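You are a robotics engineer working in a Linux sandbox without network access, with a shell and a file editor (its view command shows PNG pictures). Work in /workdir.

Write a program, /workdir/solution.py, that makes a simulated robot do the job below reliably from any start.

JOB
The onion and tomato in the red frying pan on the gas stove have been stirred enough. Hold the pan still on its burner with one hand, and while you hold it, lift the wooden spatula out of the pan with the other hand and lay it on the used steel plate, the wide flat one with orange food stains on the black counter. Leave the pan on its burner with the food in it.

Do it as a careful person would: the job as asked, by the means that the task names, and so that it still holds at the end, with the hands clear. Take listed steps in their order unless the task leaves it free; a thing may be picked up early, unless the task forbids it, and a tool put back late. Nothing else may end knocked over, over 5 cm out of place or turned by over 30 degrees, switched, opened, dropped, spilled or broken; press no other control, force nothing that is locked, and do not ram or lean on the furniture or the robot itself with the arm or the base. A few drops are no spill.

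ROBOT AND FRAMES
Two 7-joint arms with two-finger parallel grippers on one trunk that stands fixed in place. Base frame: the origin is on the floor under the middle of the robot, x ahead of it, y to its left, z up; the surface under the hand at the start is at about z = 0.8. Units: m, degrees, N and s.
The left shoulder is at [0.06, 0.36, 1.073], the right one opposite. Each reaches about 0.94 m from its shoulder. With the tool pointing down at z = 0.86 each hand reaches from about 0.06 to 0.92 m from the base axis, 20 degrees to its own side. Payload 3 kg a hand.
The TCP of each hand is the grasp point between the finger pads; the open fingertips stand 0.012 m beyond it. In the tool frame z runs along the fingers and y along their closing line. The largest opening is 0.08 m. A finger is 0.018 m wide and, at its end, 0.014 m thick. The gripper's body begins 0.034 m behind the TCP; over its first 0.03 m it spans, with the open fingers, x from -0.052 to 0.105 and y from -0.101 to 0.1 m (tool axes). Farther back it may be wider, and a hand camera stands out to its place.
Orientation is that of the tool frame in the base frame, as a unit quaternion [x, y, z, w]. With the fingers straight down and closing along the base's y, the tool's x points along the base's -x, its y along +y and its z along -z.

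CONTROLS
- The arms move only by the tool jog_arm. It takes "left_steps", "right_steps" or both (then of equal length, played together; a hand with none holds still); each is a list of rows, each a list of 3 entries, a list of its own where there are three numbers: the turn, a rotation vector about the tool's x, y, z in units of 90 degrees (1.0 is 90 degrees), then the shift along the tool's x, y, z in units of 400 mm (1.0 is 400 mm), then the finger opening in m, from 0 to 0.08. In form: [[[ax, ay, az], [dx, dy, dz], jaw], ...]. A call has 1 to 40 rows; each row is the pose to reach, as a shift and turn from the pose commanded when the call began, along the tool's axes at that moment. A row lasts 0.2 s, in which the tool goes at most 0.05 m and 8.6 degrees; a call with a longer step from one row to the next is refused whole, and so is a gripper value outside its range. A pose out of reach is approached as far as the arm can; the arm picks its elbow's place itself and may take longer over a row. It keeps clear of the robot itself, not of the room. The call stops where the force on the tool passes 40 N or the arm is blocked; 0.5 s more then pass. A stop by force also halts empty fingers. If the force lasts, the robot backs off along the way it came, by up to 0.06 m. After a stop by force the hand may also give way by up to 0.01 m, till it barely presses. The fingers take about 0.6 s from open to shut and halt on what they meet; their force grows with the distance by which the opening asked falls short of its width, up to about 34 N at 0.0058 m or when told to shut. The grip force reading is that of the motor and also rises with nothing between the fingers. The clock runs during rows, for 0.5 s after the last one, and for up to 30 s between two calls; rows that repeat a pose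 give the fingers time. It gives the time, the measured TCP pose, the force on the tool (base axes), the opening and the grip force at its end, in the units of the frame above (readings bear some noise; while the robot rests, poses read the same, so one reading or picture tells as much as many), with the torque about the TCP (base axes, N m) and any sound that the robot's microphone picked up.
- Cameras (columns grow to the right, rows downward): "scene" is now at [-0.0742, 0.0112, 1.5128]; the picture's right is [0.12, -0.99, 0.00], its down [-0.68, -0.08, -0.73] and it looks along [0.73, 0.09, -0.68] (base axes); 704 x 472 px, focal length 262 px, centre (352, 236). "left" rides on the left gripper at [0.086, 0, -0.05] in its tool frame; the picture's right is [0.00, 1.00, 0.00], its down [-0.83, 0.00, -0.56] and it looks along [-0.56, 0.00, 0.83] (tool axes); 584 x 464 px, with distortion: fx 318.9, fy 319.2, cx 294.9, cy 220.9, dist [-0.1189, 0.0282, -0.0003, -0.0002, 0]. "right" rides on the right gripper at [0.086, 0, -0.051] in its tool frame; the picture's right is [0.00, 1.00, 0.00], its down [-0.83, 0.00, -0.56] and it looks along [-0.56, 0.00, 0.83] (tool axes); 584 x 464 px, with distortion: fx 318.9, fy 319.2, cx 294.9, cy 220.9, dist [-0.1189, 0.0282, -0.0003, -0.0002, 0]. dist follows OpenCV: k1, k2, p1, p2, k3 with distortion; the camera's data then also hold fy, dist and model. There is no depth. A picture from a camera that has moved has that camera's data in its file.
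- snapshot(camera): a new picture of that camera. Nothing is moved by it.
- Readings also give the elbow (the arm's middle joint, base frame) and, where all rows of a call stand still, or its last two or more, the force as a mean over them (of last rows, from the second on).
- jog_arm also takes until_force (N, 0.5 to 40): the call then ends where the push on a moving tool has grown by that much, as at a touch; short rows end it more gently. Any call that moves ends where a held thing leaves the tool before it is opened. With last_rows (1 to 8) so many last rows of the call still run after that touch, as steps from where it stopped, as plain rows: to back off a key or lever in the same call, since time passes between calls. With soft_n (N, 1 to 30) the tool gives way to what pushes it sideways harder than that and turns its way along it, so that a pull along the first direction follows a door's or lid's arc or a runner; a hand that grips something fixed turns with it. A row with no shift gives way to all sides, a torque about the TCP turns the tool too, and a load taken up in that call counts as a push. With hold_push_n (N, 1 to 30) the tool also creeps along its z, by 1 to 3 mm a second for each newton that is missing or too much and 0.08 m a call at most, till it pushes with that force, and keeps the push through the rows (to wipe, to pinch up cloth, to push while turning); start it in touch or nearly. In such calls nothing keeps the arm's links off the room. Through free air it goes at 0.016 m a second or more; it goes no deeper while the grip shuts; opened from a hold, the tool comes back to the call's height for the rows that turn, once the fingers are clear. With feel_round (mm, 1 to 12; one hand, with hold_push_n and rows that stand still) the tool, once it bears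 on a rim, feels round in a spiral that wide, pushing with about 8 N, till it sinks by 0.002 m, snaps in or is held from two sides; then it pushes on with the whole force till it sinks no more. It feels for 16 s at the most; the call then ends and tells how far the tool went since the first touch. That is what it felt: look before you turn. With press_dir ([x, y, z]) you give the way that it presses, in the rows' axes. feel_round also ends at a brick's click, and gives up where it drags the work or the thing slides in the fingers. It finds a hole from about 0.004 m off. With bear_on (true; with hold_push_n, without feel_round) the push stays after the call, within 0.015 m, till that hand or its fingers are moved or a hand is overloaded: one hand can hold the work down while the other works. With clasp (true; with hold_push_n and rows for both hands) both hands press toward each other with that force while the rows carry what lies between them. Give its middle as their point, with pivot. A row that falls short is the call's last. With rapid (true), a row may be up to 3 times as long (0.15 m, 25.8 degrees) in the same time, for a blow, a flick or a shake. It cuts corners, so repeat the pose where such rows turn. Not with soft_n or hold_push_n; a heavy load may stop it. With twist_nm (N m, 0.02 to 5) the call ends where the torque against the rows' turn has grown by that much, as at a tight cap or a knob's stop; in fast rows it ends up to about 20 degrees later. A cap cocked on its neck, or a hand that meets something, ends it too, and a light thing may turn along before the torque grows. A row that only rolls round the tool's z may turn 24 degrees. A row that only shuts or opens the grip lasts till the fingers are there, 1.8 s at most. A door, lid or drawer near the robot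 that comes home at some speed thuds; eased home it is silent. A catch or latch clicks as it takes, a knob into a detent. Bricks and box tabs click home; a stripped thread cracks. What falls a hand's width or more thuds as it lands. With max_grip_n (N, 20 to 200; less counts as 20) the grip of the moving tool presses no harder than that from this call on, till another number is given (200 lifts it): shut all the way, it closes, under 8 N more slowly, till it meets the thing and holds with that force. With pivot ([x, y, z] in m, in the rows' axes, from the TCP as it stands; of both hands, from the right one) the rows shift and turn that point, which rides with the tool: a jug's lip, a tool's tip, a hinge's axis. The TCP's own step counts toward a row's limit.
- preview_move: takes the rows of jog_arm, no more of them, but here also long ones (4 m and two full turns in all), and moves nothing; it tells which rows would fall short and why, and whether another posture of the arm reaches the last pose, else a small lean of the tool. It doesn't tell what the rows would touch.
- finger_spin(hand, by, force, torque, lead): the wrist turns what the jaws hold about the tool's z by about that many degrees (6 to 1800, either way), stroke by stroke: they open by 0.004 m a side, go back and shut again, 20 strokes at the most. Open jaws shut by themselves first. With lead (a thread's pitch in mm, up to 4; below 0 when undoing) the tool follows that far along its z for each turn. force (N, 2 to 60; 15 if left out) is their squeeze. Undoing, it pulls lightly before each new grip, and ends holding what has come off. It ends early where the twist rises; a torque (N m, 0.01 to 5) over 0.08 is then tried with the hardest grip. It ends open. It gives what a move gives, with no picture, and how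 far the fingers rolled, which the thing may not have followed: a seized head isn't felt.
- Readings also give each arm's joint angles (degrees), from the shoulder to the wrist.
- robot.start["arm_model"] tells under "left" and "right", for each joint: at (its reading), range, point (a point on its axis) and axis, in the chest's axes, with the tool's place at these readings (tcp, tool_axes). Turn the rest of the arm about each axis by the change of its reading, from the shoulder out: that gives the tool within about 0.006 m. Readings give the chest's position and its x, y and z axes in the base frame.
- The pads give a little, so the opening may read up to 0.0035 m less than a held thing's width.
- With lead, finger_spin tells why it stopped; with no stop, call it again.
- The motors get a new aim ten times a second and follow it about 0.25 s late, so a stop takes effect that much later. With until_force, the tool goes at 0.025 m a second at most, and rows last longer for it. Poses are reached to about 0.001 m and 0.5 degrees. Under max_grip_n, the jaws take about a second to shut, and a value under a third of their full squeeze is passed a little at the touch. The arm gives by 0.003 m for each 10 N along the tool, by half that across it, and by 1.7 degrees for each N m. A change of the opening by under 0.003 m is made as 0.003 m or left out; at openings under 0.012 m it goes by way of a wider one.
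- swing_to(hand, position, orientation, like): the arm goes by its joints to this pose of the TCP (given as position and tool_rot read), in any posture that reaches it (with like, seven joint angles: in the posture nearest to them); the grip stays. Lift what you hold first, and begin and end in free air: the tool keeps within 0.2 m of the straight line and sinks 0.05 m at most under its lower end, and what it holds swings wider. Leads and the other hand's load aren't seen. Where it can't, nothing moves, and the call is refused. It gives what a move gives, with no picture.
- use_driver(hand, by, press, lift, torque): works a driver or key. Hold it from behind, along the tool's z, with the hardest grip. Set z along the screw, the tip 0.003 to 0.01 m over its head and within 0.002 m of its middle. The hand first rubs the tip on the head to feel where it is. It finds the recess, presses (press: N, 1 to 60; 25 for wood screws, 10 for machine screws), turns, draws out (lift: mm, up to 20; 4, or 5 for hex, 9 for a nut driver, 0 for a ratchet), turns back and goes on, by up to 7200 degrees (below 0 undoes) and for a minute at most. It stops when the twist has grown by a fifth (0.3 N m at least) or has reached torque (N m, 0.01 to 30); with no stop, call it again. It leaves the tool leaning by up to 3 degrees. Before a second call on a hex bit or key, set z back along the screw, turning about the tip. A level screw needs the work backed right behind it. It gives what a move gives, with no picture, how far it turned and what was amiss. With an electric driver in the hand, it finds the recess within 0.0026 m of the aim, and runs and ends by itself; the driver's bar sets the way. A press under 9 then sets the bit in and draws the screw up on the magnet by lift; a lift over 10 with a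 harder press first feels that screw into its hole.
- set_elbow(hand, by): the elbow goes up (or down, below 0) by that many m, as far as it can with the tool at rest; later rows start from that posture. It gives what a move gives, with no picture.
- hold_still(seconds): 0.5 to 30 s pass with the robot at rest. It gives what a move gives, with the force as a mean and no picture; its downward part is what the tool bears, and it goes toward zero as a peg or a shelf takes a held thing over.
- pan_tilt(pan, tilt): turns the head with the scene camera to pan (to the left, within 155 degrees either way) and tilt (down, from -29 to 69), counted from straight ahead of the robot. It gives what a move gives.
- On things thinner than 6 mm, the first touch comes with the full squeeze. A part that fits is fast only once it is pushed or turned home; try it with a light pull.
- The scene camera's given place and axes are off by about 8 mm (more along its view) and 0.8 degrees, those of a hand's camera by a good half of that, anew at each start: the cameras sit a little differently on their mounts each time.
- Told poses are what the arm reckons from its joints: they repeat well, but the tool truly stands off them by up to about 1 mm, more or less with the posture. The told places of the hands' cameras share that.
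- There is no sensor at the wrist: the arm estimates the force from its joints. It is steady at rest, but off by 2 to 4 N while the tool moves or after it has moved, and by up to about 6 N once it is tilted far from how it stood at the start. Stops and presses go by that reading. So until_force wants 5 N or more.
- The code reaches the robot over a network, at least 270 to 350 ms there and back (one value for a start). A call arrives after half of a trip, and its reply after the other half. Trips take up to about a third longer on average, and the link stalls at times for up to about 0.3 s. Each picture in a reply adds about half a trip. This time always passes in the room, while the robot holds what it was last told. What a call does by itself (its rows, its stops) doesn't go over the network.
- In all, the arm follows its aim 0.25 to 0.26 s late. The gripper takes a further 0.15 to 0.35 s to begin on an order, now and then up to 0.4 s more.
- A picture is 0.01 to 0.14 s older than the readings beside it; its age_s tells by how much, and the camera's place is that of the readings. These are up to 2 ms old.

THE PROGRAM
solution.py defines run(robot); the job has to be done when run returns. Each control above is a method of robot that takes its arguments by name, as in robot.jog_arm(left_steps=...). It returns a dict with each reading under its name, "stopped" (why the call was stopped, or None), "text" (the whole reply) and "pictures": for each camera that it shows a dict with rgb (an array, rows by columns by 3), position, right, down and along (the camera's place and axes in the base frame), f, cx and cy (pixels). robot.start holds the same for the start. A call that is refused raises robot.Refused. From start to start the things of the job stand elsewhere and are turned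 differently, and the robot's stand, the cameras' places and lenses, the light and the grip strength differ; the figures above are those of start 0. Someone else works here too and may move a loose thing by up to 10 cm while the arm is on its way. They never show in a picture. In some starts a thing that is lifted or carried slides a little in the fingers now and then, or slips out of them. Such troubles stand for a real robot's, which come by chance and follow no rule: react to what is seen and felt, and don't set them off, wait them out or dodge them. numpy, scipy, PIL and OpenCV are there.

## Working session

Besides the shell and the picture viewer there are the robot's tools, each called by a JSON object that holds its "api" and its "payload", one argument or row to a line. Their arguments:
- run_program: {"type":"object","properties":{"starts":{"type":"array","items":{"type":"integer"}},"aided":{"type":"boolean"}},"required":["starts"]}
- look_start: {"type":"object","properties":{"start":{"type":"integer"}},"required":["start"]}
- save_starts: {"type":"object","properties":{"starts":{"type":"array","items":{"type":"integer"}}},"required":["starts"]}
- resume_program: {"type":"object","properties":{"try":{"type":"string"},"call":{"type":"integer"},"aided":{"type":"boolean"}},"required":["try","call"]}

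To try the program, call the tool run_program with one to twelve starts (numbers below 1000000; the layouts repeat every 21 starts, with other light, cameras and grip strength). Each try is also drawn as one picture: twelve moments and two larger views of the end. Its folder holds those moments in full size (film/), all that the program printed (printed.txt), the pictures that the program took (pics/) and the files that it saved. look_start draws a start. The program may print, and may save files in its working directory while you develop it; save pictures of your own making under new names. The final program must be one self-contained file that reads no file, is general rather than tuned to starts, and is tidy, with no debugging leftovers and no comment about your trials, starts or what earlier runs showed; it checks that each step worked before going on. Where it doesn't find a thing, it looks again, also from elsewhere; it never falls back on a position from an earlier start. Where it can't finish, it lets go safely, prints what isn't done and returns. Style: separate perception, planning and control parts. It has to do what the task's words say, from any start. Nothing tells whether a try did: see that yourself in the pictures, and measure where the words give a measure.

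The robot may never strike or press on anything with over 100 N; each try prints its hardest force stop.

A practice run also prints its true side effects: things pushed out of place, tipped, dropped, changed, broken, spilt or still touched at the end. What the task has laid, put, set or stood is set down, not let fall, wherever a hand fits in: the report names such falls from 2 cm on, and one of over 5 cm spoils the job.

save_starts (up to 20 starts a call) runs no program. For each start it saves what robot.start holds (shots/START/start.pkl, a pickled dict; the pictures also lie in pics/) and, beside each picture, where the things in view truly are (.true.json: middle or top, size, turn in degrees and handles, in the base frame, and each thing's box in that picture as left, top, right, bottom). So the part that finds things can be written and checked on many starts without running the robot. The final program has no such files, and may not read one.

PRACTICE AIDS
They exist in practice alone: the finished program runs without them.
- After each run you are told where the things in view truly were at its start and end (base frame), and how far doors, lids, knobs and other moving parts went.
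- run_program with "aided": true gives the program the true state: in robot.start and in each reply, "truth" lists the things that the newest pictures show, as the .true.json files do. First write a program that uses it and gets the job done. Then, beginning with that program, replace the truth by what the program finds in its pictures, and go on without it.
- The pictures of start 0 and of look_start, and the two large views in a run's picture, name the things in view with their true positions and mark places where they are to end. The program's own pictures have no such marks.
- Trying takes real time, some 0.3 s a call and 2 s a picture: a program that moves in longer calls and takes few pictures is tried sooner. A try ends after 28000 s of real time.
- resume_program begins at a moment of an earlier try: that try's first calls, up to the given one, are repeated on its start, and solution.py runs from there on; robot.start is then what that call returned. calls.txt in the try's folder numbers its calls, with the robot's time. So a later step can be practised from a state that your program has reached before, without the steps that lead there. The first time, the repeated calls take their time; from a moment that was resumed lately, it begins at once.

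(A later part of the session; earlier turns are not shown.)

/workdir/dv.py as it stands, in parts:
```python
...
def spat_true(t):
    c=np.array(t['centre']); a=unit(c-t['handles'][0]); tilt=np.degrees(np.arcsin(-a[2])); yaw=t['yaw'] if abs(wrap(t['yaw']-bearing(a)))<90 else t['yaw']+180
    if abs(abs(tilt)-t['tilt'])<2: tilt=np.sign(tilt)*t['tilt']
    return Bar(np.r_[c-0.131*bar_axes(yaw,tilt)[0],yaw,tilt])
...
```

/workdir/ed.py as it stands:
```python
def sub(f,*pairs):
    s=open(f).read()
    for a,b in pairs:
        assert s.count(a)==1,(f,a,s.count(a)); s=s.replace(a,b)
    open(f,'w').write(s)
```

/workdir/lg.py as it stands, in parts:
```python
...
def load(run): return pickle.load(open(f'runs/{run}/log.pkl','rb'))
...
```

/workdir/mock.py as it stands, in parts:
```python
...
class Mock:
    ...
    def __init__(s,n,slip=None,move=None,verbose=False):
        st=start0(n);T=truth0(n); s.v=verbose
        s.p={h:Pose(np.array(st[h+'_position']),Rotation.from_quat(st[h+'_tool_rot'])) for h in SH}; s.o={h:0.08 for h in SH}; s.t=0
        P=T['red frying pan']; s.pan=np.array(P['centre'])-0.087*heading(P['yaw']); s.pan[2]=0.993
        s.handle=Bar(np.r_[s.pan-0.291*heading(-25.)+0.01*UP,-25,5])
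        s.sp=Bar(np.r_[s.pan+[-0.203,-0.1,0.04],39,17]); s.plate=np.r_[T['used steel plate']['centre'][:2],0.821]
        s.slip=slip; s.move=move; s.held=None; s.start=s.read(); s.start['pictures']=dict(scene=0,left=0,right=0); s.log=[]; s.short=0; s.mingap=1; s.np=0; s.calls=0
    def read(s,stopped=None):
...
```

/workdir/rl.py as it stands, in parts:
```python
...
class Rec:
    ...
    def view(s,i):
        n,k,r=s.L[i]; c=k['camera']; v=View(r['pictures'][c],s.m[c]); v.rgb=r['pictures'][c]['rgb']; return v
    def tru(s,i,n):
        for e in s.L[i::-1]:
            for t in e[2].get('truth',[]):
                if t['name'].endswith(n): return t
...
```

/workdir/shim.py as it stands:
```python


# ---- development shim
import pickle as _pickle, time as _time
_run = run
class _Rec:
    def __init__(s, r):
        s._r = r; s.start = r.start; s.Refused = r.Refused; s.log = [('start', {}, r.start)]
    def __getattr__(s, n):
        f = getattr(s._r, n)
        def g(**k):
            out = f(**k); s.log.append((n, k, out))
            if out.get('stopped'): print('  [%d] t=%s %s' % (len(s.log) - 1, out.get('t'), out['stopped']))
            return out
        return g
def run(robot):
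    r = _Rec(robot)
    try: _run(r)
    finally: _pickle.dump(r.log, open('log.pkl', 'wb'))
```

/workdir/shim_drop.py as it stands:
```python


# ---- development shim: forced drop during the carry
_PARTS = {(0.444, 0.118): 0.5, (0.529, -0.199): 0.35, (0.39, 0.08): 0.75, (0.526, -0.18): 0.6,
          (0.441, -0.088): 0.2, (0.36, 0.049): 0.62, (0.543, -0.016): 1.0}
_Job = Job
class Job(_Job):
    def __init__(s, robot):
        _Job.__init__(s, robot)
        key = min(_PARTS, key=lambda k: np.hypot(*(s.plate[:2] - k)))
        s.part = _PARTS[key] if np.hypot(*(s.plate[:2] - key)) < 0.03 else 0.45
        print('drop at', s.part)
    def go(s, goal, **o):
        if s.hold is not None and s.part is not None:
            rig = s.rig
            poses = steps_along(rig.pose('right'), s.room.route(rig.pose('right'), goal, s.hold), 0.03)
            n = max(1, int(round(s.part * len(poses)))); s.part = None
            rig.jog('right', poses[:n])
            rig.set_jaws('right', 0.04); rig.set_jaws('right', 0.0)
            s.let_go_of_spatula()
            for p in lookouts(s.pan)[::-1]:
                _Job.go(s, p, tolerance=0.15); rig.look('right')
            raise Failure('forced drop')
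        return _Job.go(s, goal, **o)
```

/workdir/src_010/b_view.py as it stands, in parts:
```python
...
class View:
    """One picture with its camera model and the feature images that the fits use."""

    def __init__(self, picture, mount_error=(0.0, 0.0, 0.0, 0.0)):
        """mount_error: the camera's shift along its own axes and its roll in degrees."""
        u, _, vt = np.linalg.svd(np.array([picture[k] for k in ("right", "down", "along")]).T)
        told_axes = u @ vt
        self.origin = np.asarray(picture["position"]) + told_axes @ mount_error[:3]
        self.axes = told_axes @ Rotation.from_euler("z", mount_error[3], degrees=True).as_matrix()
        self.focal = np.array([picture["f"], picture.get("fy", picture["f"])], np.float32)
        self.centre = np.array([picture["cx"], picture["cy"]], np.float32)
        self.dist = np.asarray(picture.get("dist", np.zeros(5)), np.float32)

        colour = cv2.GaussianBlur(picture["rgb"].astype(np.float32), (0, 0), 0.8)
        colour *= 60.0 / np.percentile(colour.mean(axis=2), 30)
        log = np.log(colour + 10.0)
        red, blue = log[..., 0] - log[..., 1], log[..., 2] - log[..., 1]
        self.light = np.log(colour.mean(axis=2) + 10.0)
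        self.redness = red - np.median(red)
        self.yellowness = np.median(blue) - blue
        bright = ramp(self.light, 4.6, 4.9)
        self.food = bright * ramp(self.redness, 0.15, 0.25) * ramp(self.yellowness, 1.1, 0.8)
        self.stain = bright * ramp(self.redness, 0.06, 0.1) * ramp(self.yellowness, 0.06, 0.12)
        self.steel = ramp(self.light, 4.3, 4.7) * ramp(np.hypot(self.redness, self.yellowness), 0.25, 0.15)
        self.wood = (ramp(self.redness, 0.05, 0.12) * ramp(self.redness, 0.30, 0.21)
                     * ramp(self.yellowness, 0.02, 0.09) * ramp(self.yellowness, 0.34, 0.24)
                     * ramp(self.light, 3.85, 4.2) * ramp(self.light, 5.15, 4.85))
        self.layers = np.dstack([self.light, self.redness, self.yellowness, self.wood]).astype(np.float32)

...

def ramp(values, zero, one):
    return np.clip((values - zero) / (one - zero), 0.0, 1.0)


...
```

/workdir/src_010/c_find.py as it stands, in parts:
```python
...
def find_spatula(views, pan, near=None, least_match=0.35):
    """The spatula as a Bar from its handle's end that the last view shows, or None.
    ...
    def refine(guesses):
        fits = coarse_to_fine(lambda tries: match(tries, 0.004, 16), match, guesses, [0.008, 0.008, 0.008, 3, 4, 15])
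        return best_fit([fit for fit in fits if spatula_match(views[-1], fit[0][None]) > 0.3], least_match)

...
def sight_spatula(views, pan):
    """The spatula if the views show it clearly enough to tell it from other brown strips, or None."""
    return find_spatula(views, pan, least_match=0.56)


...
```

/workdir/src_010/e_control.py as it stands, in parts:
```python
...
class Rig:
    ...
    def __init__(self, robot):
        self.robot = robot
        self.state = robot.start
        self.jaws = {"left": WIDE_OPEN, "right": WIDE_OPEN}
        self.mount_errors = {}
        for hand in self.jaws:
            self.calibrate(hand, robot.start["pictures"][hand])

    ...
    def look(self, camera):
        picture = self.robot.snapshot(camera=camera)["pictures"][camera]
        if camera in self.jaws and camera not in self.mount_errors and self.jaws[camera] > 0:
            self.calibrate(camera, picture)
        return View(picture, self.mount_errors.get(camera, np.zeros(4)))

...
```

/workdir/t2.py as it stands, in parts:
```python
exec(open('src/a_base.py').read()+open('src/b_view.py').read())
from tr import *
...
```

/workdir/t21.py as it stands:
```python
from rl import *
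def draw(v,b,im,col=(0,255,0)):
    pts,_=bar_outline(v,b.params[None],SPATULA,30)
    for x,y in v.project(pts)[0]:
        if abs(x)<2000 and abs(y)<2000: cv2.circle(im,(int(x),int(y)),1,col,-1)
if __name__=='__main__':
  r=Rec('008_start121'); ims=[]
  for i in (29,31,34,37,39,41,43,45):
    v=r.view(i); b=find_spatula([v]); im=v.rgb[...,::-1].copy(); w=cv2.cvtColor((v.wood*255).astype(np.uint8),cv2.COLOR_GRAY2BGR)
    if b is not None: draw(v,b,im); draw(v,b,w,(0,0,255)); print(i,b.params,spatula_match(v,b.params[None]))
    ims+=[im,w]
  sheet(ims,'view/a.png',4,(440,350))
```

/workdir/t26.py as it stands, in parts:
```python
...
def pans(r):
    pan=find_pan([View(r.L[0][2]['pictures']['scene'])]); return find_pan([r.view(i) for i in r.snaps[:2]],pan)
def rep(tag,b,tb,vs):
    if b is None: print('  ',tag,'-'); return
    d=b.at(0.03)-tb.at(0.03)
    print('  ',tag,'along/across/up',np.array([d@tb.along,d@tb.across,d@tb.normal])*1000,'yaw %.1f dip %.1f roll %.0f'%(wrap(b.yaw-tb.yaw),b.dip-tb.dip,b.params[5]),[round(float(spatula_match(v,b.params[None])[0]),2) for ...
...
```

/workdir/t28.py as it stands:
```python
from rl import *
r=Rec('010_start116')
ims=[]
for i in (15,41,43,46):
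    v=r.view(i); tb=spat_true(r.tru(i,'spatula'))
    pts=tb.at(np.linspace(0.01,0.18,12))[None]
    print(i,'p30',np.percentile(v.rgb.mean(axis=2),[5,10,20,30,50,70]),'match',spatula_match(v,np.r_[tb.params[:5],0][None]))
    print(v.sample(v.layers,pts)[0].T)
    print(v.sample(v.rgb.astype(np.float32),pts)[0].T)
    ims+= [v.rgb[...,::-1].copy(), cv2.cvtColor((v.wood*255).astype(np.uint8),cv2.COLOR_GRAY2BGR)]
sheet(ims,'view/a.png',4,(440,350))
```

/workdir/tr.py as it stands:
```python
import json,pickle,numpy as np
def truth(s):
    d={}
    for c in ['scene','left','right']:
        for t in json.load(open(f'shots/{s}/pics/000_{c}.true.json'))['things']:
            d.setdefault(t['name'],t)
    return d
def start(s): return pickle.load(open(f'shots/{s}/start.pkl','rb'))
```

```bash
cd /workdir && cat t26.py t27.py; cat > t30.py <<'E'
from rl import *
import glob
for cam in ('scene','left','right'):
    print(cam,[int(np.percentile(pickle.load(open(f,'rb'))['pictures'][cam]['rgb'].mean(axis=2),30)) for f in sorted(glob.glob('shots/*/start.pkl'))])
for d in sorted(glob.glob('runs/008*/log.pkl')+glob.glob('runs/009*/log.pkl')+glob.glob('runs/010*/log.pkl')):
    L=pickle.load(open(d,'rb'))
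    lv=lambda p:np.percentile(p['rgb'].mean(axis=2),30)
    s={c:lv(L[0][2]['pictures'][c]) for c in ('scene','left','right')}
    print(d[5:-8],' '.join('%s%.2f'%(k['camera'][0],lv(o['pictures'][k['camera']])/s[k['camera']]) for n,k,o in L if n=='snapshot'))
E
python t30.py
```

```text
from t21 import *
import os,sys
def pans(r):
    pan=find_pan([View(r.L[0][2]['pictures']['scene'])]); return find_pan([r.view(i) for i in r.snaps[:2]],pan)
def rep(tag,b,tb,vs):
    if b is None: print('  ',tag,'-'); return
    d=b.at(0.03)-tb.at(0.03)
    print('  ',tag,'along/across/up',np.array([d@tb.along,d@tb.across,d@tb.normal])*1000,'yaw %.1f dip %.1f roll %.0f'%(wrap(b.yaw-tb.yaw),b.dip-tb.dip,b.params[5]),[round(float(spatula_match(v,b.params[None])[0]),2) for v in vs])
if __name__=='__main__':
  for n in sorted(n for n in os.listdir('runs') if n[:3] in('009','008')):
    r=Rec(n); pan=pans(r); print(n)
    if n[:3]=='009': tb=spat_true(r.tru(15,'spatula'))
    else:
        p=np.array([round((pan[0]-0.828)/0.05)*0.05,round((pan[1]-0.009)/0.05)*0.05,0]); tb=Bar(np.r_[p+[0.628,-0.089,1.0375],39,19,0])
    L=[r.view(3),r.view(5)]
    b1=find_spatula(L[:1],pan); b=find_spatula(L[::-1],pan); rep('left1',b1,tb,L); rep('left2',b,tb,L)
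    V=[r.view(12)]; b=find_spatula(V,pan,b); V.append(r.view(15)); b=find_spatula(V,pan,b); rep('right2',b,tb,V)
from t26 import *
for n in sorted(n for n in os.listdir('runs') if n[:3] in('009',)):
    r=Rec(n); pan=pans(r); print(n)
    # groups of pictures with the spatula at rest in one place
    groups={}
    for i in r.snaps:
        if i<19 or r.L[i][1]['camera']!='right' or r.state(i)['right_opening']<0.04: continue
        t=r.tru(i,'spatula'); groups.setdefault(tuple(np.round(np.array(t['centre'])*200).astype(int)),[]).append(i)
    for g in groups.values():
        tb=spat_true(r.tru(g[0],'spatula'))
        high=[i for i in g if r.pose(i).place[2]>1.16][:4]; low=[i for i in g if r.pose(i).place[2]<=1.16 and abs(wrap(hand_yaw(r.pose(i))-tb.yaw))<30]
        if not high: continue
        print(' group',high,low,tb.params)
        H=[r.view(i) for i in high]
        for (i,j) in combinations(range(len(H))[::-1],2):
            b=sight_spatula([H[i],H[j]],pan); rep(f'pair {high[i]},{high[j]}',b,tb,[H[i],H[j]])
        if len(H)==4: H=H[::-1]
        V=None
        for v in H:
            b=sight_spatula([v],pan)
            if b is not None: V=[v]; break
        if V is None:
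            for p in combinations(H[::-1],2):
                b=sight_spatula(p,pan)
                if b is not None: V=list(p); break
        for i in low[:2] if n!='009_start116' else (45,48):
            V.append(r.view(i)); b=find_spatula(V,pan,b); rep(f'close {i}',b,tb,V)
            pl=np.array(r.tru(i,'plate')['centre']); s=find_plate(V[-1],np.r_[pl[:2],0.821]); print('        plate',None if s is None else s-pl,round(level_distance(pl,tb.end),2))
scene [58, 55, 51, 64, 71, 74, 51, 54, 71, 59, 51, 47, 56, 51, 44, 54, 58, 47, 51, 47, 60, 46, 50, 57, 48, 46, 55, 55, 66, 58, 56, 56, 59, 63, 51, 52, 51, 52, 50, 57]
left [56, 47, 56, 50, 57, 67, 44, 46, 55, 64, 64, 42, 49, 47, 48, 50, 42, 48, 51, 57, 51, 81, 47, 52, 56, 44, 60, 55, 56, 54, 60, 37, 65, 57, 54, 52, 43, 58, 45, 58]
right [50, 46, 55, 61, 47, 52, 45, 49, 44, 53, 57, 38, 53, 48, 54, 45, 46, 42, 50, 54, 45, 44, 42, 44, 46, 41, 52, 40, 50, 48, 41, 44, 59, 41, 56, 42, 44, 42, 33, 49]
008_start110 l1.03 l0.98 l0.85 r1.11 r0.99 r0.83 r0.77 r0.84 l1.01
008_start113 l1.02 l1.01 l0.91 r1.18 r1.14 r1.08 r0.86 r1.02 l1.00
008_start114 l1.04 l0.98 l0.87 r1.26 r1.09 r1.11 r0.91 r1.11 l0.94
008_start115 l0.93 l0.96 l0.94 r0.97 r1.11 r0.81 r0.64 r0.84 l0.97
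008_start116 l1.08 l0.87 l0.96 r1.15 r1.01 r1.17 r0.90 r0.97 l0.92
008_start119 l0.90 l1.03 l0.90 r1.01 r0.97 r0.83 r0.81 r0.88 l0.98
008_start120 l0.98 l0.95 l0.73 r1.10 r1.06 r0.98 r0.76 r0.97 l0.91
008_start121 l1.10 l0.88 l0.89 r1.05 r1.01 r0.98 r0.79 r1.09 r1.01 r1.19 r1.11 r1.23 r1.02 r1.10 r0.89 r1.08 r1.11
008_start122 l0.94 l0.91 l0.76 r1.28 r1.28 r0.94 r0.82 r1.14 l0.96
008_start123 l1.10 l0.92 l0.93 r1.13 r1.10 r1.07 r0.83 r1.07 l1.02
008_start125 l1.15 l1.11 l0.87 r0.97 r1.09 r0.88 r0.88 r0.96 l1.11
008_start129 l1.17 l1.12 l0.95 r1.13 r1.05 r0.97 r0.87 r1.17 l1.09
009_start110 l1.02 l0.97 l0.85 r1.10 r0.99 r0.91 r0.91 r1.02 r0.99 r1.07 r0.93 r0.91 r0.88 r0.79 r0.78 r0.92 l0.94
009_start113 l1.02 l1.01 l0.91 r1.24 r1.13 r1.08 r0.97 r1.10 r1.18 r1.24 r1.34 r1.00 r1.13 r1.23 r1.05 r0.98 r0.97 l1.01
009_start114 l1.04 l0.98 l0.87 r1.26 r1.10 r0.99 r1.05 r1.05 r1.13 r1.08 r1.01 r0.96 r0.96 r0.96 r0.96 r0.83 r0.98 l0.99
009_start116 l1.08 l0.87 l0.96 r1.15 r1.01 r0.94 r1.08 r1.17 r1.03 r1.12 r1.13 r0.97 r1.15 r0.92 r0.83 r1.39 r1.17 r1.24 r1.05 r1.19 r1.09 r0.95 r1.47
009_start119 l0.90 l1.03 l0.90 r0.92 r0.97 r0.86 r0.86 r0.99 r1.03 r1.00 r0.83 r0.70 r1.08 r0.90 r0.66 r0.90 r0.77 r1.01 l0.93
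009_start121 l1.10 l0.88 l0.90 r1.05 r1.00 r1.06 r1.18 r0.98 r1.06 r1.22 r1.03 r0.92 r0.89 r1.08 r1.05 r0.99 r0.96 r0.95 r0.82 r0.72 r0.90 r0.72 r1.04 l1.03
009_start123 l1.10 l0.92 l0.93 r1.13 r1.11 r1.05 r1.01 r1.00 r1.17 r1.16 r1.01 r1.07 r1.02 r0.91 r1.05 r0.96 r1.08 l1.02
009_start23 l1.20 l1.02 l1.03 r1.07 r1.05 r1.21 r1.13 r1.09 r0.99 r1.04 r0.96 r1.28 r1.07 r1.04 r1.05 r1.29 r1.10 r0.90 r0.86 r0.99 l1.03
010_start116 l1.08 l0.87 l0.96 r1.16 r1.01 r0.95 r1.01 r1.18 r0.92 r1.12 r1.26 r1.00 r1.10 r0.99 r1.67 r1.05 r0.92 r1.51 r1.02 r0.96 r1.79 r1.18 r1.01 r1.13 r0.93 r1.58 r1.03 r0.91 r1.59 r0.94 r0.92 r1.48
010_start121 l1.10 l0.88 l0.90 r1.13 r1.01 r1.02 r0.89 r0.89 r0.97 r1.13 r1.13 r0.87 r1.01 r0.81 r0.90 r0.89 r0.76 r0.98 l1.00
010_start123 l1.10 l0.92 l0.93 r1.13 r1.10 r1.03 r1.01 r1.00 r1.03 r1.17 r1.11 r1.06 r1.13 r0.87 r0.92 r1.11 r0.86 r0.96 l0.94
010_start23 l1.20 l1.02 l1.02 r1.07 r1.04 r0.91 r1.03 r1.06 r0.86 r1.15 r1.12 r1.00 r1.02 r1.01 r1.08 r0.98 r0.84 r0.91 l1.17
```

```bash
cd /workdir && cat ed.py && python - <<'E'
from ed import sub
sub('src/b_view.py',
('''    def __init__(self, picture, mount_error=(0.0, 0.0, 0.0, 0.0)):
        """mount_error: the camera's shift along its own axes and its roll in degrees."""
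''','''    def __init__(self, picture, mount_error=(0.0, 0.0, 0.0, 0.0), usual_level=np.inf):
        """mount_error: the camera's shift along its own axes and its roll in degrees.

        usual_level: the camera's dark level, for when something bright fills the picture.
        """
'''),
('''        colour *= 60.0 / np.percentile(colour.mean(axis=2), 30)
''','''        colour *= 60.0 / min(dark_level(colour), 1.15 * usual_level)
'''),
('''def ramp(values, zero, one):''','''def dark_level(rgb):
    """The brightness of the dark counter, by which all other brightness is judged."""
    return np.percentile(rgb.mean(axis=2), 30)


def ramp(values, zero, one):'''))
sub('src/e_control.py',
('''        self.mount_errors = {}
''','''        self.levels = {camera: dark_level(picture["rgb"]) for camera, picture in robot.start["pictures"].items()}
        self.mount_errors = {}
'''),
('''        return View(picture, self.mount_errors.get(camera, np.zeros(4)))''','''        return View(picture, self.mount_errors.get(camera, np.zeros(4)), self.levels[camera])'''))
sub('rl.py',("v=View(r['pictures'][c],s.m[c])","v=View(r['pictures'][c],s.m[c],dark_level(s.L[0][2]['pictures'][c]['rgb']))"))
sub('mock.py',("s.start['pictures']=dict(scene=0,left=0,right=0)","s.start['pictures']={c:dict(rgb=np.ones((2,2,3))) for c in('scene','left','right')}"))
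E
python t28.py | grep match
cat > t31.py <<'E'
from t26 import *
r=Rec('010_start116'); pan=pans(r); tb=spat_true(r.tru(41,'spatula'))
for g in ((41,43,46),(48,50,53),(55,57,60),(66,68,71),(73,75,78),(80,82,85)):
    V=[r.view(g[0])]; b=sight_spatula(V,pan); rep('sight',b,tb,V)
    for i in g[1:]:
        V.append(r.view(i)); b=find_spatula(V,pan,b); rep(i,b,tb,V)
E
python t31.py
```

```text
def sub(f,*pairs):
    s=open(f).read()
    for a,b in pairs:
        assert s.count(a)==1,(f,a,s.count(a)); s=s.replace(a,b)
    open(f,'w').write(s)
15 p30 [ 17.     28.333  40.     48.667  69.333 104.333] match [0.443]
41 p30 [ 19.     26.667  42.     53.     77.333 121.   ] match [0.61]
43 p30 [ 22.667  31.     40.667  47.667  72.667 147.   ] match [0.498]
46 p30 [ 34.333  42.     57.667  80.    121.333 150.   ] match [0.239]
   sight along/across/up [-0.095 -0.855 -7.492] yaw -0.1 dip 1.0 roll 0 [0.69]
   43 along/across/up [ 0.392 -0.725  1.179] yaw -0.0 dip 2.4 roll -15 [0.67, 0.66]
   46 along/across/up [ 0.679 -0.891  1.423] yaw -0.2 dip 1.9 roll -15 [0.67, 0.65, 0.46]
   sight along/across/up [-0.05  -1.292  0.642] yaw 4.0 dip -7.1 roll -0 [0.68]
   50 along/across/up [ 0.96  -1.148  1.261] yaw -0.6 dip 1.1 roll -11 [0.66, 0.64]
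   53 along/across/up [ 0.692 -1.456  1.12 ] yaw -0.5 dip 0.9 roll -13 [0.66, 0.63, 0.38]
   sight along/across/up [  6.936  -0.631 -12.137] yaw 0.0 dip 5.4 roll 0 [0.72]
   57 along/across/up [ 0.957 -0.713  1.397] yaw -0.1 dip 2.1 roll -15 [0.66, 0.64]
   60 along/across/up [ 0.89  -1.088  1.976] yaw -0.1 dip 1.9 roll -16 [0.65, 0.64, 0.45]
   sight along/across/up [-0.733 -0.967 -7.444] yaw -0.0 dip -0.8 roll 0 [0.7]
   68 along/across/up [ 0.341 -0.827  0.936] yaw -0.1 dip 2.0 roll -15 [0.67, 0.65]
   71 along/across/up [ 0.431 -1.219  1.998] yaw -0.0 dip 2.4 roll -15 [0.66, 0.63, 0.42]
   sight along/across/up [-0.57  -0.044  3.251] yaw 5.9 dip -9.9 roll 0 [0.69]
   75 along/across/up [ 0.83  -0.976  1.62 ] yaw -0.5 dip 1.2 roll -11 [0.66, 0.62]
   78 along/across/up [ 0.902 -1.191  1.617] yaw -0.4 dip 1.0 roll -13 [0.66, 0.62, 0.4]
   sight along/across/up [  6.441  -0.486 -12.399] yaw 0.1 dip 5.6 roll -0 [0.74]
   82 along/across/up [ 1.173 -0.353  0.194] yaw -0.4 dip 1.6 roll -14 [0.64, 0.66]
   85 along/across/up [ 0.489 -1.236  2.11 ] yaw 0.0 dip 2.3 roll -15 [0.62, 0.65, 0.33]
```

View /workdir/view/a.png

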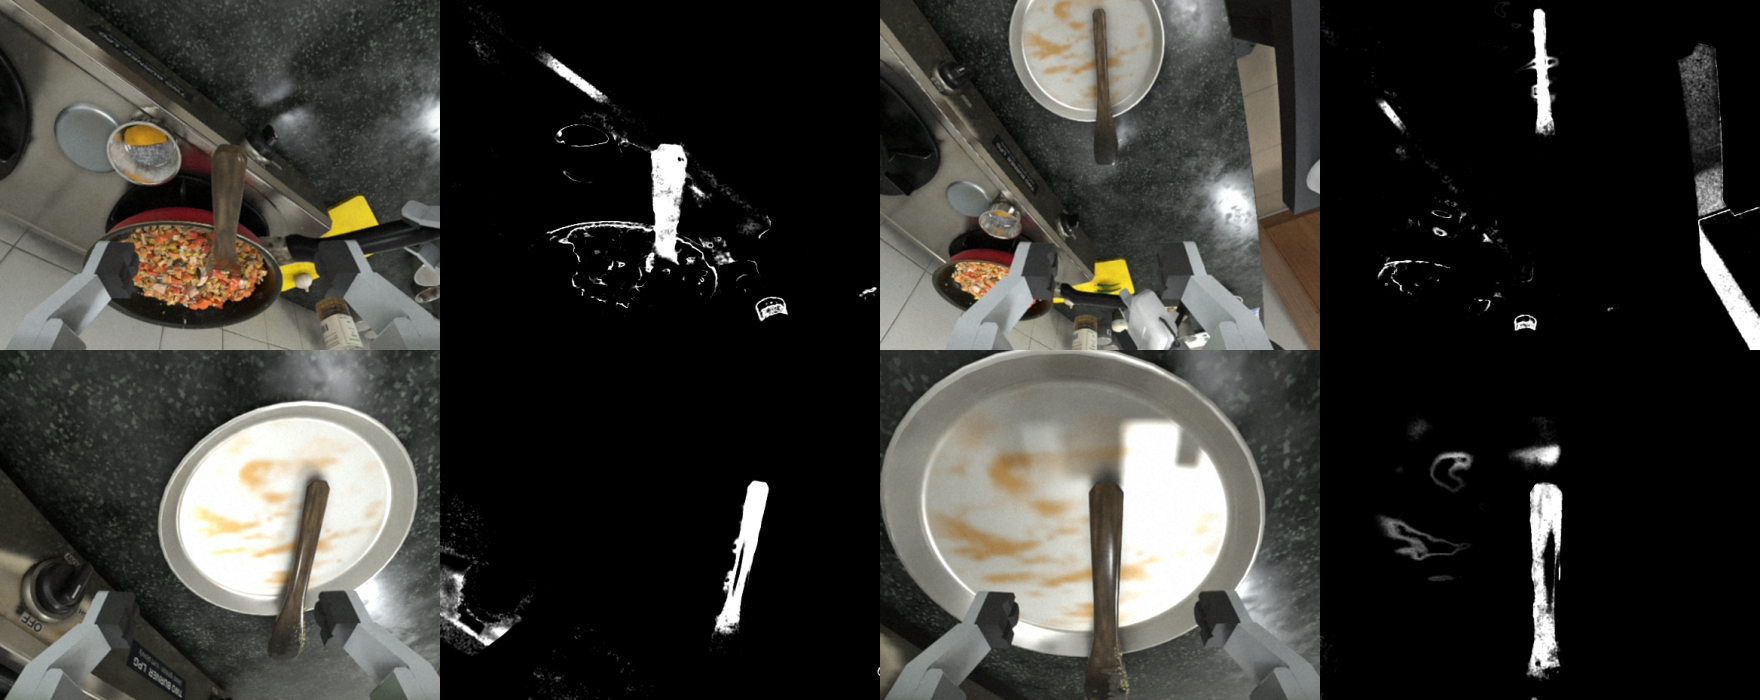

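```bash
cd /workdir && python - <<'E'
from ed import sub
sub('src/c_find.py',("fit[0][None]) > 0.3]","fit[0][None]) > 0.25]"))
E
(timeout 550 python t26.py > /tmp/t26.txt 2>&1 &  timeout 550 python t27.py > /tmp/t27.txt 2>&1; wait); grep -E "right2|left2| -$" /tmp/t26.txt; grep -E "^0|close|plate" /tmp/t27.txt
```

```text
   left2 along/across/up [-0.688  1.83  -3.663] yaw -0.9 dip -1.6 roll 9 [0.7, 0.56]
   right2 along/across/up [-1.732  0.839 -4.278] yaw 0.1 dip -2.6 roll -0 [0.65, 0.54]
   left2 along/across/up [ 2.051  2.295 -2.822] yaw -0.4 dip -1.5 roll 7 [0.76, 0.53]
   right2 along/across/up [-1.874  0.009 -3.479] yaw 0.1 dip -2.9 roll 2 [0.72, 0.63]
   left2 along/across/up [ 0.575  1.86  -2.013] yaw -1.4 dip -1.3 roll 5 [0.7, 0.51]
   right2 along/across/up [-1.482 -0.239 -3.492] yaw 0.1 dip -2.7 roll 2 [0.72, 0.55]
   left2 along/across/up [-0.047 -1.636 -5.97 ] yaw -0.2 dip -2.4 roll 9 [0.68, 0.52]
   right2 along/across/up [-2.777 -1.629 -0.986] yaw 0.6 dip -2.3 roll -0 [0.7, 0.44]
   left2 along/across/up [ 2.447 -0.16  -3.533] yaw 0.1 dip -2.0 roll 8 [0.75, 0.59]
   right2 along/across/up [-2.91  -0.045 -2.216] yaw 0.2 dip -2.6 roll -0 [0.65, 0.57]
   left2 along/across/up [-0.015 -0.219 -6.142] yaw 0.3 dip -1.9 roll 7 [0.76, 0.44]
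   right2 along/across/up [-2.379 -0.257 -3.757] yaw 0.1 dip -2.4 roll 1 [0.69, 0.61]
   left2 along/across/up [-0.822  1.832 -4.04 ] yaw -1.2 dip -0.7 roll 7 [0.74, 0.51]
   right2 along/across/up [-2.702 -0.303 -4.232] yaw -0.1 dip -1.9 roll 2 [0.69, 0.55]
   left2 along/across/up [ 1.113  1.326 -2.725] yaw -1.0 dip -1.5 roll 8 [0.74, 0.59]
   right2 along/across/up [-4.46   0.511 -3.317] yaw 0.0 dip -2.2 roll 0 [0.66, 0.59]
   left2 along/across/up [-3.186  2.721 -4.599] yaw -1.4 dip -0.5 roll 7 [0.7, 0.46]
   right2 along/across/up [-3.831  1.243 -3.759] yaw 0.3 dip -2.4 roll -0 [0.69, 0.53]
   left2 along/across/up [-1.237  1.974 -2.276] yaw -0.8 dip -1.1 roll 7 [0.78, 0.5]
   right2 along/across/up [ 0.02   0.171 -4.895] yaw -0.4 dip -3.0 roll 0 [0.67, 0.59]
   left2 along/across/up [ 0.955  1.935 -4.145] yaw -0.7 dip -1.3 roll 6 [0.76, 0.57]
   right2 along/across/up [-2.786 -0.351 -3.208] yaw -0.2 dip -2.4 roll 1 [0.71, 0.63]
   left2 along/across/up [-0.74   0.374 -3.466] yaw -1.1 dip -1.3 roll 5 [0.76, 0.56]
   right2 along/across/up [-2.102  0.433 -4.954] yaw -0.3 dip -2.9 roll 1 [0.67, 0.58]
   left2 along/across/up [-0.809  1.573 -2.781] yaw -0.8 dip -1.6 roll 9 [0.7, 0.56]
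   right2 along/across/up [-2.18   0.484 -3.649] yaw 0.2 dip -2.5 roll 0 [0.66, 0.53]
   left2 along/across/up [ 1.719  1.61  -2.475] yaw 0.1 dip -2.0 roll 6 [0.77, 0.51]
   right2 along/across/up [-1.413 -0.069 -3.371] yaw 0.2 dip -2.8 roll 2 [0.74, 0.62]
   left2 along/across/up [ 0.321  0.491 -2.173] yaw -1.6 dip -0.9 roll 5 [0.71, 0.5]
   right2 along/across/up [-0.839 -0.554 -3.48 ] yaw 0.2 dip -3.0 roll 1 [0.71, 0.57]
   left2 along/across/up [ 2.057 -0.046 -2.163] yaw 0.1 dip -2.0 roll 8 [0.76, 0.6]
   right2 along/across/up [-2.007 -0.69  -1.802] yaw 0.2 dip -3.3 roll 0 [0.66, 0.6]
   left2 along/across/up [-0.745 -0.098 -5.72 ] yaw 0.4 dip -2.0 roll 8 [0.75, 0.44]
   right2 along/across/up [-2.076  0.255 -3.308] yaw 0.1 dip -2.7 roll 0 [0.66, 0.59]
   left2 along/across/up [ 1.481  0.855 -3.   ] yaw -0.5 dip -2.0 roll 7 [0.75, 0.59]
   right2 along/across/up [-2.978  0.582 -4.559] yaw -0.2 dip -2.5 roll 2 [0.69, 0.58]
   left2 along/across/up [-1.253  1.931 -1.491] yaw -0.8 dip -1.1 roll 8 [0.77, 0.5]
   right2 along/across/up [-0.605  0.237 -3.448] yaw -0.3 dip -2.9 roll 2 [0.65, 0.63]
   left2 along/across/up [ 0.45   1.168 -2.815] yaw -0.8 dip -1.3 roll 6 [0.75, 0.51]
   right2 along/across/up [-1.629  2.109 -2.226] yaw 0.0 dip -2.9 roll 0 [0.71, 0.59]
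009_start110
   close 39 along/across/up [ 0.249  1.115 -0.623] yaw -0.3 dip 0.9 roll -6 [0.68, 0.7]
        plate [-0.003 -0.006  0.011] 0.42
   close 42 along/across/up [-0.546  2.107  1.482] yaw -0.4 dip 1.3 roll -5 [0.65, 0.69, 0.55]
        plate None 0.42
009_start113
   close 41 along/across/up [ 2.013 -2.117 -0.689] yaw 0.6 dip -2.5 roll 0 [0.73, 0.67]
        plate [ 0.001 -0.     0.01 ] 0.07
   close 44 along/across/up [ 1.716 -2.183 -0.988] yaw 0.4 dip -1.2 roll -0 [0.72, 0.67, 0.49]
        plate [0.001 0.    0.01 ] 0.07
009_start114
   close 39 along/across/up [ 1.084  0.401 -1.433] yaw 0.4 dip 2.0 roll 6 [0.77, 0.68]
        plate [ 0.001 -0.004  0.012] 0.23
   close 42 along/across/up [ 1.037 -1.006  1.859] yaw -0.4 dip 0.9 roll 6 [0.78, 0.64, 0.7]
        plate [ 0.001 -0.005  0.011] 0.23
009_start116
   close 45 along/across/up [ 2.083 -0.514  2.797] yaw -0.2 dip 0.2 roll 87 [0.64, 0.57, 0.43]
        plate [ 0.001 -0.     0.011] 0.1
   close 48 along/across/up [ 2.167 -0.826  2.92 ] yaw 0.2 dip 0.4 roll 88 [0.61, 0.57, 0.43, 0.61]
        plate [0.001 0.    0.01 ] 0.1
009_start119
   close 37 along/across/up [-1.292 -0.626  1.847] yaw 0.1 dip 1.1 roll -1 [0.68, 0.64]
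        plate [ 0.001 -0.001  0.009] 0.16
   close 40 along/across/up [-1.425 -0.677  1.321] yaw -0.0 dip 1.2 roll -0 [0.66, 0.64, 0.58]
        plate None 0.16
   close 50 along/across/up [-0.124 -0.821  0.189] yaw 0.5 dip 0.0 roll -1 [0.63, 0.61]
        plate [ 0.001 -0.001  0.009] 0.16
   close 53 along/across/up [-0.714 -1.015  0.208] yaw 0.4 dip 1.0 roll -0 [0.58, 0.63, 0.58]
        plate None 0.16
009_start121
   close 28 along/across/up [-0.254  1.142 -5.735] yaw -0.3 dip -4.2 roll 4 [0.61, 0.65]
        plate None 0.33
   close 41 along/across/up [-0.774  0.633 -4.671] yaw -0.1 dip -3.5 roll 1 [0.62, 0.56, 0.68]
        plate None 0.33
   close 67 along/across/up [-2.229  2.938  0.874] yaw -0.7 dip 1.3 roll 6 [0.65, 0.74]
        plate [-0.002 -0.004  0.01 ] 0.25
   close 70 along/across/up [-2.245  2.092  3.38 ] yaw -1.0 dip 0.7 roll 7 [0.65, 0.7, 0.62]
        plate None 0.25
009_start123
   close 41 along/across/up [ 6.22  -0.565  1.322] yaw -0.9 dip -0.7 roll 0 [0.54, 0.55]
        plate [0.002 0.    0.01 ] 0.16
   close 44 along/across/up [1.524 0.167 0.204] yaw -0.4 dip 0.1 roll 1 [0.45, 0.49, 0.65]
        plate [ 0.   -0.    0.01] 0.16
009_start23
   close 28 along/across/up [-1.859  2.216 -3.132] yaw 0.2 dip -2.4 roll 2 [0.69, 0.62]
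        plate None 0.31
   close 59 along/across/up [ 2.225  0.754 -0.116] yaw 0.1 dip 0.6 roll -0 [0.67, 0.68]
        plate [-0.001  0.001  0.01 ] 0.09
```

```bash
cd /workdir && timeout 300 python mock.py | tail -2 && mkdir -p src_011 && cp src/*.py src_011/ && cat src/*.py shim_drop.py shim.py > solution.py && awk 'length>120{print FILENAME": "FNR}' src/*.py
```

```text
19 t 59 calls 22 prev 2 cpu 0.2 short 0 gap 0.03 plate [-0.469 -0.234] [('grip', [0.03, 0.0]), ('lay', 60)] []
20 t 59 calls 22 prev 2 cpu 0.1 short 0 gap 0.03 plate [-0.426 -0.269] [('grip', [0.03, 0.0]), ('lay', 60)] []
```

{"api": "run_program", "payload": {
  "starts": [116,113,125,129],
  "aided": true
}}

```text
start 116: the program ran to its end; ended at 112 s after 64 calls; force stops 0; side effects: none; picture: runs/011_start116/film.png
truly, at the start (base frame, m): red frying pan middle [0.799, 0.146, 0.978], turned 155.0 degrees; wooden spatula middle [0.774, 0.089, 0.995], turned 39.0 degrees; used steel plate middle [0.526, -0.18, 0.811], turned 161.0 degrees; right burner knob middle [0.707, -0.244, 0.868], turned to 0.0 degrees (shut 0.0, open 180.0); steel pot lid middle [0.874, -0.257, 1.074], turned -90.0 degrees; black cooking pot middle [0.874, -0.257, 1.002], turned -20.0 degrees; small steel bowl middle [0.771, -0.016, 0.933], turned -90.0 degrees; brass burner cap middle [0.876, -0.24, 0.933], turned -90.0 degrees; pan support middle [0.876, -0.24, 0.932], turned -90.0 degrees; sponge middle [0.61, -0.45, 0.816]; left burner knob middle [0.707, 0.1, 0.868], turned to 0.0 degrees (shut 0.0, open 180.0)
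truly, at the end (base frame, m): red frying pan middle [0.799, 0.147, 0.978], turned 156.0 degrees; wooden spatula middle [0.505, -0.215, 0.819], turned 60.0 degrees; used steel plate middle [0.526, -0.18, 0.811], turned 161.0 degrees; left burner knob middle [0.707, 0.1, 0.868], turned to 0.0 degrees (shut 0.0, open 180.0); small steel bowl middle [0.771, -0.016, 0.933], turned -90.0 degrees; pan support middle [0.876, 0.104, 0.932], turned -90.0 degrees; right burner knob middle [0.707, -0.244, 0.868], turned to 0.0 degrees (shut 0.0, open 180.0); steel pot lid middle [0.874, -0.257, 1.074], turned -90.0 degrees; black cooking pot middle [0.874, -0.257, 1.002], turned -20.0 degrees; chilli middle [0.78, 0.45, 0.816], turned -20.0 degrees
truly, parts that move: right burner knob turns from 0 (shut) to 180 (open) degrees: 0 at the start, 0 to 0 on the way, 0 at the end; left burner knob turns from 0 (shut) to 180 (open) degrees: 0 at the start, 0 to 0 on the way, 0 at the end
drop at 0.6
Trying again to lay the spatula on the plate: forced drop
The spatula lies on the plate and the pan stands on its burner.

start 113: the program ran to its end; ended at 109 s after 64 calls; force stops 0; side effects: none; picture: runs/011_start113/film.png
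truly, at the start (base frame, m): red frying pan middle [0.799, 0.046, 0.978], turned 155.0 degrees; wooden spatula middle [0.774, -0.011, 0.995], turned 39.0 degrees; used steel plate middle [0.529, -0.199, 0.811], turned 117.0 degrees; steel pot lid middle [0.874, -0.357, 1.074], turned -90.0 degrees; right burner knob middle [0.707, -0.344, 0.868], turned to 0.0 degrees (shut 0.0, open 180.0); black cooking pot middle [0.874, -0.357, 1.002], turned -20.0 degrees; brass burner cap middle [0.876, -0.34, 0.933], turned -90.0 degrees; pan support middle [0.876, -0.34, 0.932], turned -90.0 degrees; small steel bowl middle [0.771, -0.116, 0.933], turned -90.0 degrees; sponge middle [0.61, -0.55, 0.816]; left burner knob middle [0.707, 0.0, 0.868], turned to 0.0 degrees (shut 0.0, open 180.0); green plastic basin middle [0.785, -0.625, 0.856], turned -90.0 degrees
truly, at the end (base frame, m): red frying pan middle [0.799, 0.046, 0.978], turned 155.0 degrees; wooden spatula middle [0.51, -0.234, 0.819], turned 60.0 degrees; used steel plate middle [0.529, -0.199, 0.811], turned 117.0 degrees; left burner knob middle [0.707, 0.0, 0.868], turned to 0.0 degrees (shut 0.0, open 180.0); small steel bowl middle [0.771, -0.116, 0.933], turned -90.0 degrees; pan support middle [0.876, 0.004, 0.932], turned -90.0 degrees; right burner knob middle [0.707, -0.344, 0.868], turned to 0.0 degrees (shut 0.0, open 180.0); steel pot lid middle [0.874, -0.357, 1.074], turned -90.0 degrees; black cooking pot middle [0.874, -0.357, 1.002], turned -20.0 degrees; chilli middle [0.78, 0.35, 0.816], turned -20.0 degrees
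truly, parts that move: right burner knob turns from 0 (shut) to 180 (open) degrees: 0 at the start, 0 to 0 on the way, 0 at the end; left burner knob turns from 0 (shut) to 180 (open) degrees: 0 at the start, 0 to 0 on the way, 0 at the end; right vessel cupboard door turns from 0 (shut) to 108 (open) degrees: 0 at the start, 0 to 0 on the way, 0 at the end
drop at 0.6
Trying again to lay the spatula on the plate: forced drop
The spatula lies on the plate and the pan stands on its burner.

start 125: the program ran to its end; ended at 117 s after 71 calls; force stops 0; side effects: none; picture: runs/011_start125/film.png
truly, at the start (base frame, m): red frying pan middle [0.799, 0.096, 0.978], turned 155.0 degrees; wooden spatula middle [0.774, 0.039, 0.995], turned 39.0 degrees; used steel plate middle [0.452, -0.21, 0.811], turned 131.0 degrees; steel pot lid middle [0.874, -0.307, 1.074], turned -90.0 degrees; right burner knob middle [0.707, -0.294, 0.868], turned to 0.0 degrees (shut 0.0, open 180.0); left burner knob middle [0.707, 0.05, 0.868], turned to 0.0 degrees (shut 0.0, open 180.0); black cooking pot middle [0.874, -0.307, 1.002], turned -20.0 degrees
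truly, at the end (base frame, m): red frying pan middle [0.799, 0.096, 0.978], turned 155.0 degrees; wooden spatula middle [0.532, -0.233, 0.817], turned 60.0 degrees; used steel plate middle [0.55, -0.2, 0.811], turned 132.0 degrees; left burner knob middle [0.707, 0.05, 0.868], turned to 0.0 degrees (shut 0.0, open 180.0); small steel bowl middle [0.771, -0.066, 0.933], turned -90.0 degrees; pan support middle [0.876, 0.054, 0.932], turned -90.0 degrees; right burner knob middle [0.707, -0.294, 0.868], turned to 0.0 degrees (shut 0.0, open 180.0); steel pot lid middle [0.874, -0.307, 1.074], turned -90.0 degrees; black cooking pot middle [0.874, -0.307, 1.002], turned -20.0 degrees; chilli middle [0.78, 0.4, 0.816], turned -20.0 degrees
truly, parts that move: right burner knob turns from 0 (shut) to 180 (open) degrees: 0 at the start, 0 to 0 on the way, 0 at the end; left burner knob turns from 0 (shut) to 180 (open) degrees: 0 at the start, 0 to 0 on the way, 0 at the end; right vessel cupboard door turns from 0 (shut) to 108 (open) degrees: 0 at the start, 0 to 0 on the way, 0 at the end
drop at 0.45
Trying again to lay the spatula on the plate: forced drop
Trying again to lay the spatula on the plate: the spatula lies where the hand cannot take it
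The spatula lies on the plate and the pan stands on its burner.

start 129: the program ran to its end; ended at 110 s after 61 calls; force stops 0; side effects: spatula was dropped, not set down; picture: runs/011_start129/film.png
truly, at the start (base frame, m): red frying pan middle [0.749, 0.046, 0.978], turned 155.0 degrees; wooden spatula middle [0.724, -0.011, 0.995], turned 39.0 degrees; used steel plate middle [0.459, -0.113, 0.811], turned -11.0 degrees; pan support middle [0.826, 0.004, 0.932], turned -90.0 degrees; left burner knob middle [0.657, 0.0, 0.868], turned to 0.0 degrees (shut 0.0, open 180.0); chilli middle [0.73, 0.35, 0.816], turned -20.0 degrees; small steel bowl middle [0.721, -0.116, 0.933], turned -90.0 degrees; steel pot lid middle [0.824, -0.357, 1.074], turned -90.0 degrees; chilli middle [0.745, 0.385, 0.816], turned -14.0 degrees; yellow chopping board middle [0.8, 0.324, 0.804], turned -102.0 degrees; right burner knob middle [0.657, -0.344, 0.868], turned to 0.0 degrees (shut 0.0, open 180.0); black cooking pot middle [0.824, -0.357, 1.002], turned -20.0 degrees; garlic bulb middle [0.88, 0.375, 0.83], turned -90.0 degrees
truly, at the end (base frame, m): red frying pan middle [0.748, 0.044, 0.978], turned 155.0 degrees; wooden spatula middle [0.589, -0.077, 0.804], turned 96.0 degrees; used steel plate middle [0.459, -0.113, 0.811], turned -11.0 degrees; right burner knob middle [0.657, -0.344, 0.868], turned to 0.0 degrees (shut 0.0, open 180.0); small steel bowl middle [0.721, -0.116, 0.933], turned -90.0 degrees; left burner knob middle [0.657, 0.0, 0.868], turned to 0.0 degrees (shut 0.0, open 180.0); sponge middle [0.56, -0.55, 0.816]; pan support middle [0.826, 0.004, 0.932], turned -90.0 degrees; brass burner cap middle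 [0.826, -0.34, 0.933], turned -90.0 degrees; pan support middle [0.826, -0.34, 0.932], turned -90.0 degrees; black cooking pot middle [0.824, -0.357, 1.002], turned -20.0 degrees; steel pot lid middle [0.824, -0.357, 1.074], turned -90.0 degrees; serving spoon middle [0.38, -0.6, 0.811], turned -90.0 degrees; chilli middle [0.73, 0.35, 0.816], turned -20.0 degrees
truly, parts that move: left burner knob turns from 0 (shut) to 180 (open) degrees: 0 at the start, 0 to 0 on the way, 0 at the end; right burner knob turns from 0 (shut) to 180 (open) degrees: 0 at the start, 0 to 0 on the way, 0 at the end
drop at 0.2
Trying again to lay the spatula on the plate: forced drop
Trying again to lay the spatula on the plate: the spatula lies where the hand cannot take it
Trying again to lay the spatula on the plate: the spatula lies where the hand cannot take it
Trying again to lay the spatula on the plate: the spatula lies where the hand cannot take it
Trying again to lay the spatula on the plate: the spatula lies where the hand cannot take it
Trying again to lay the spatula on the plate: the spatula lies where the hand cannot take it
Not done: lay the spatula on the plate, take the hands away (the spatula lies where the hand cannot take it).
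```

```bash
cd /workdir && cat src/*.py > solution.py && python -c "import solution"
```

```text
(no output)
```

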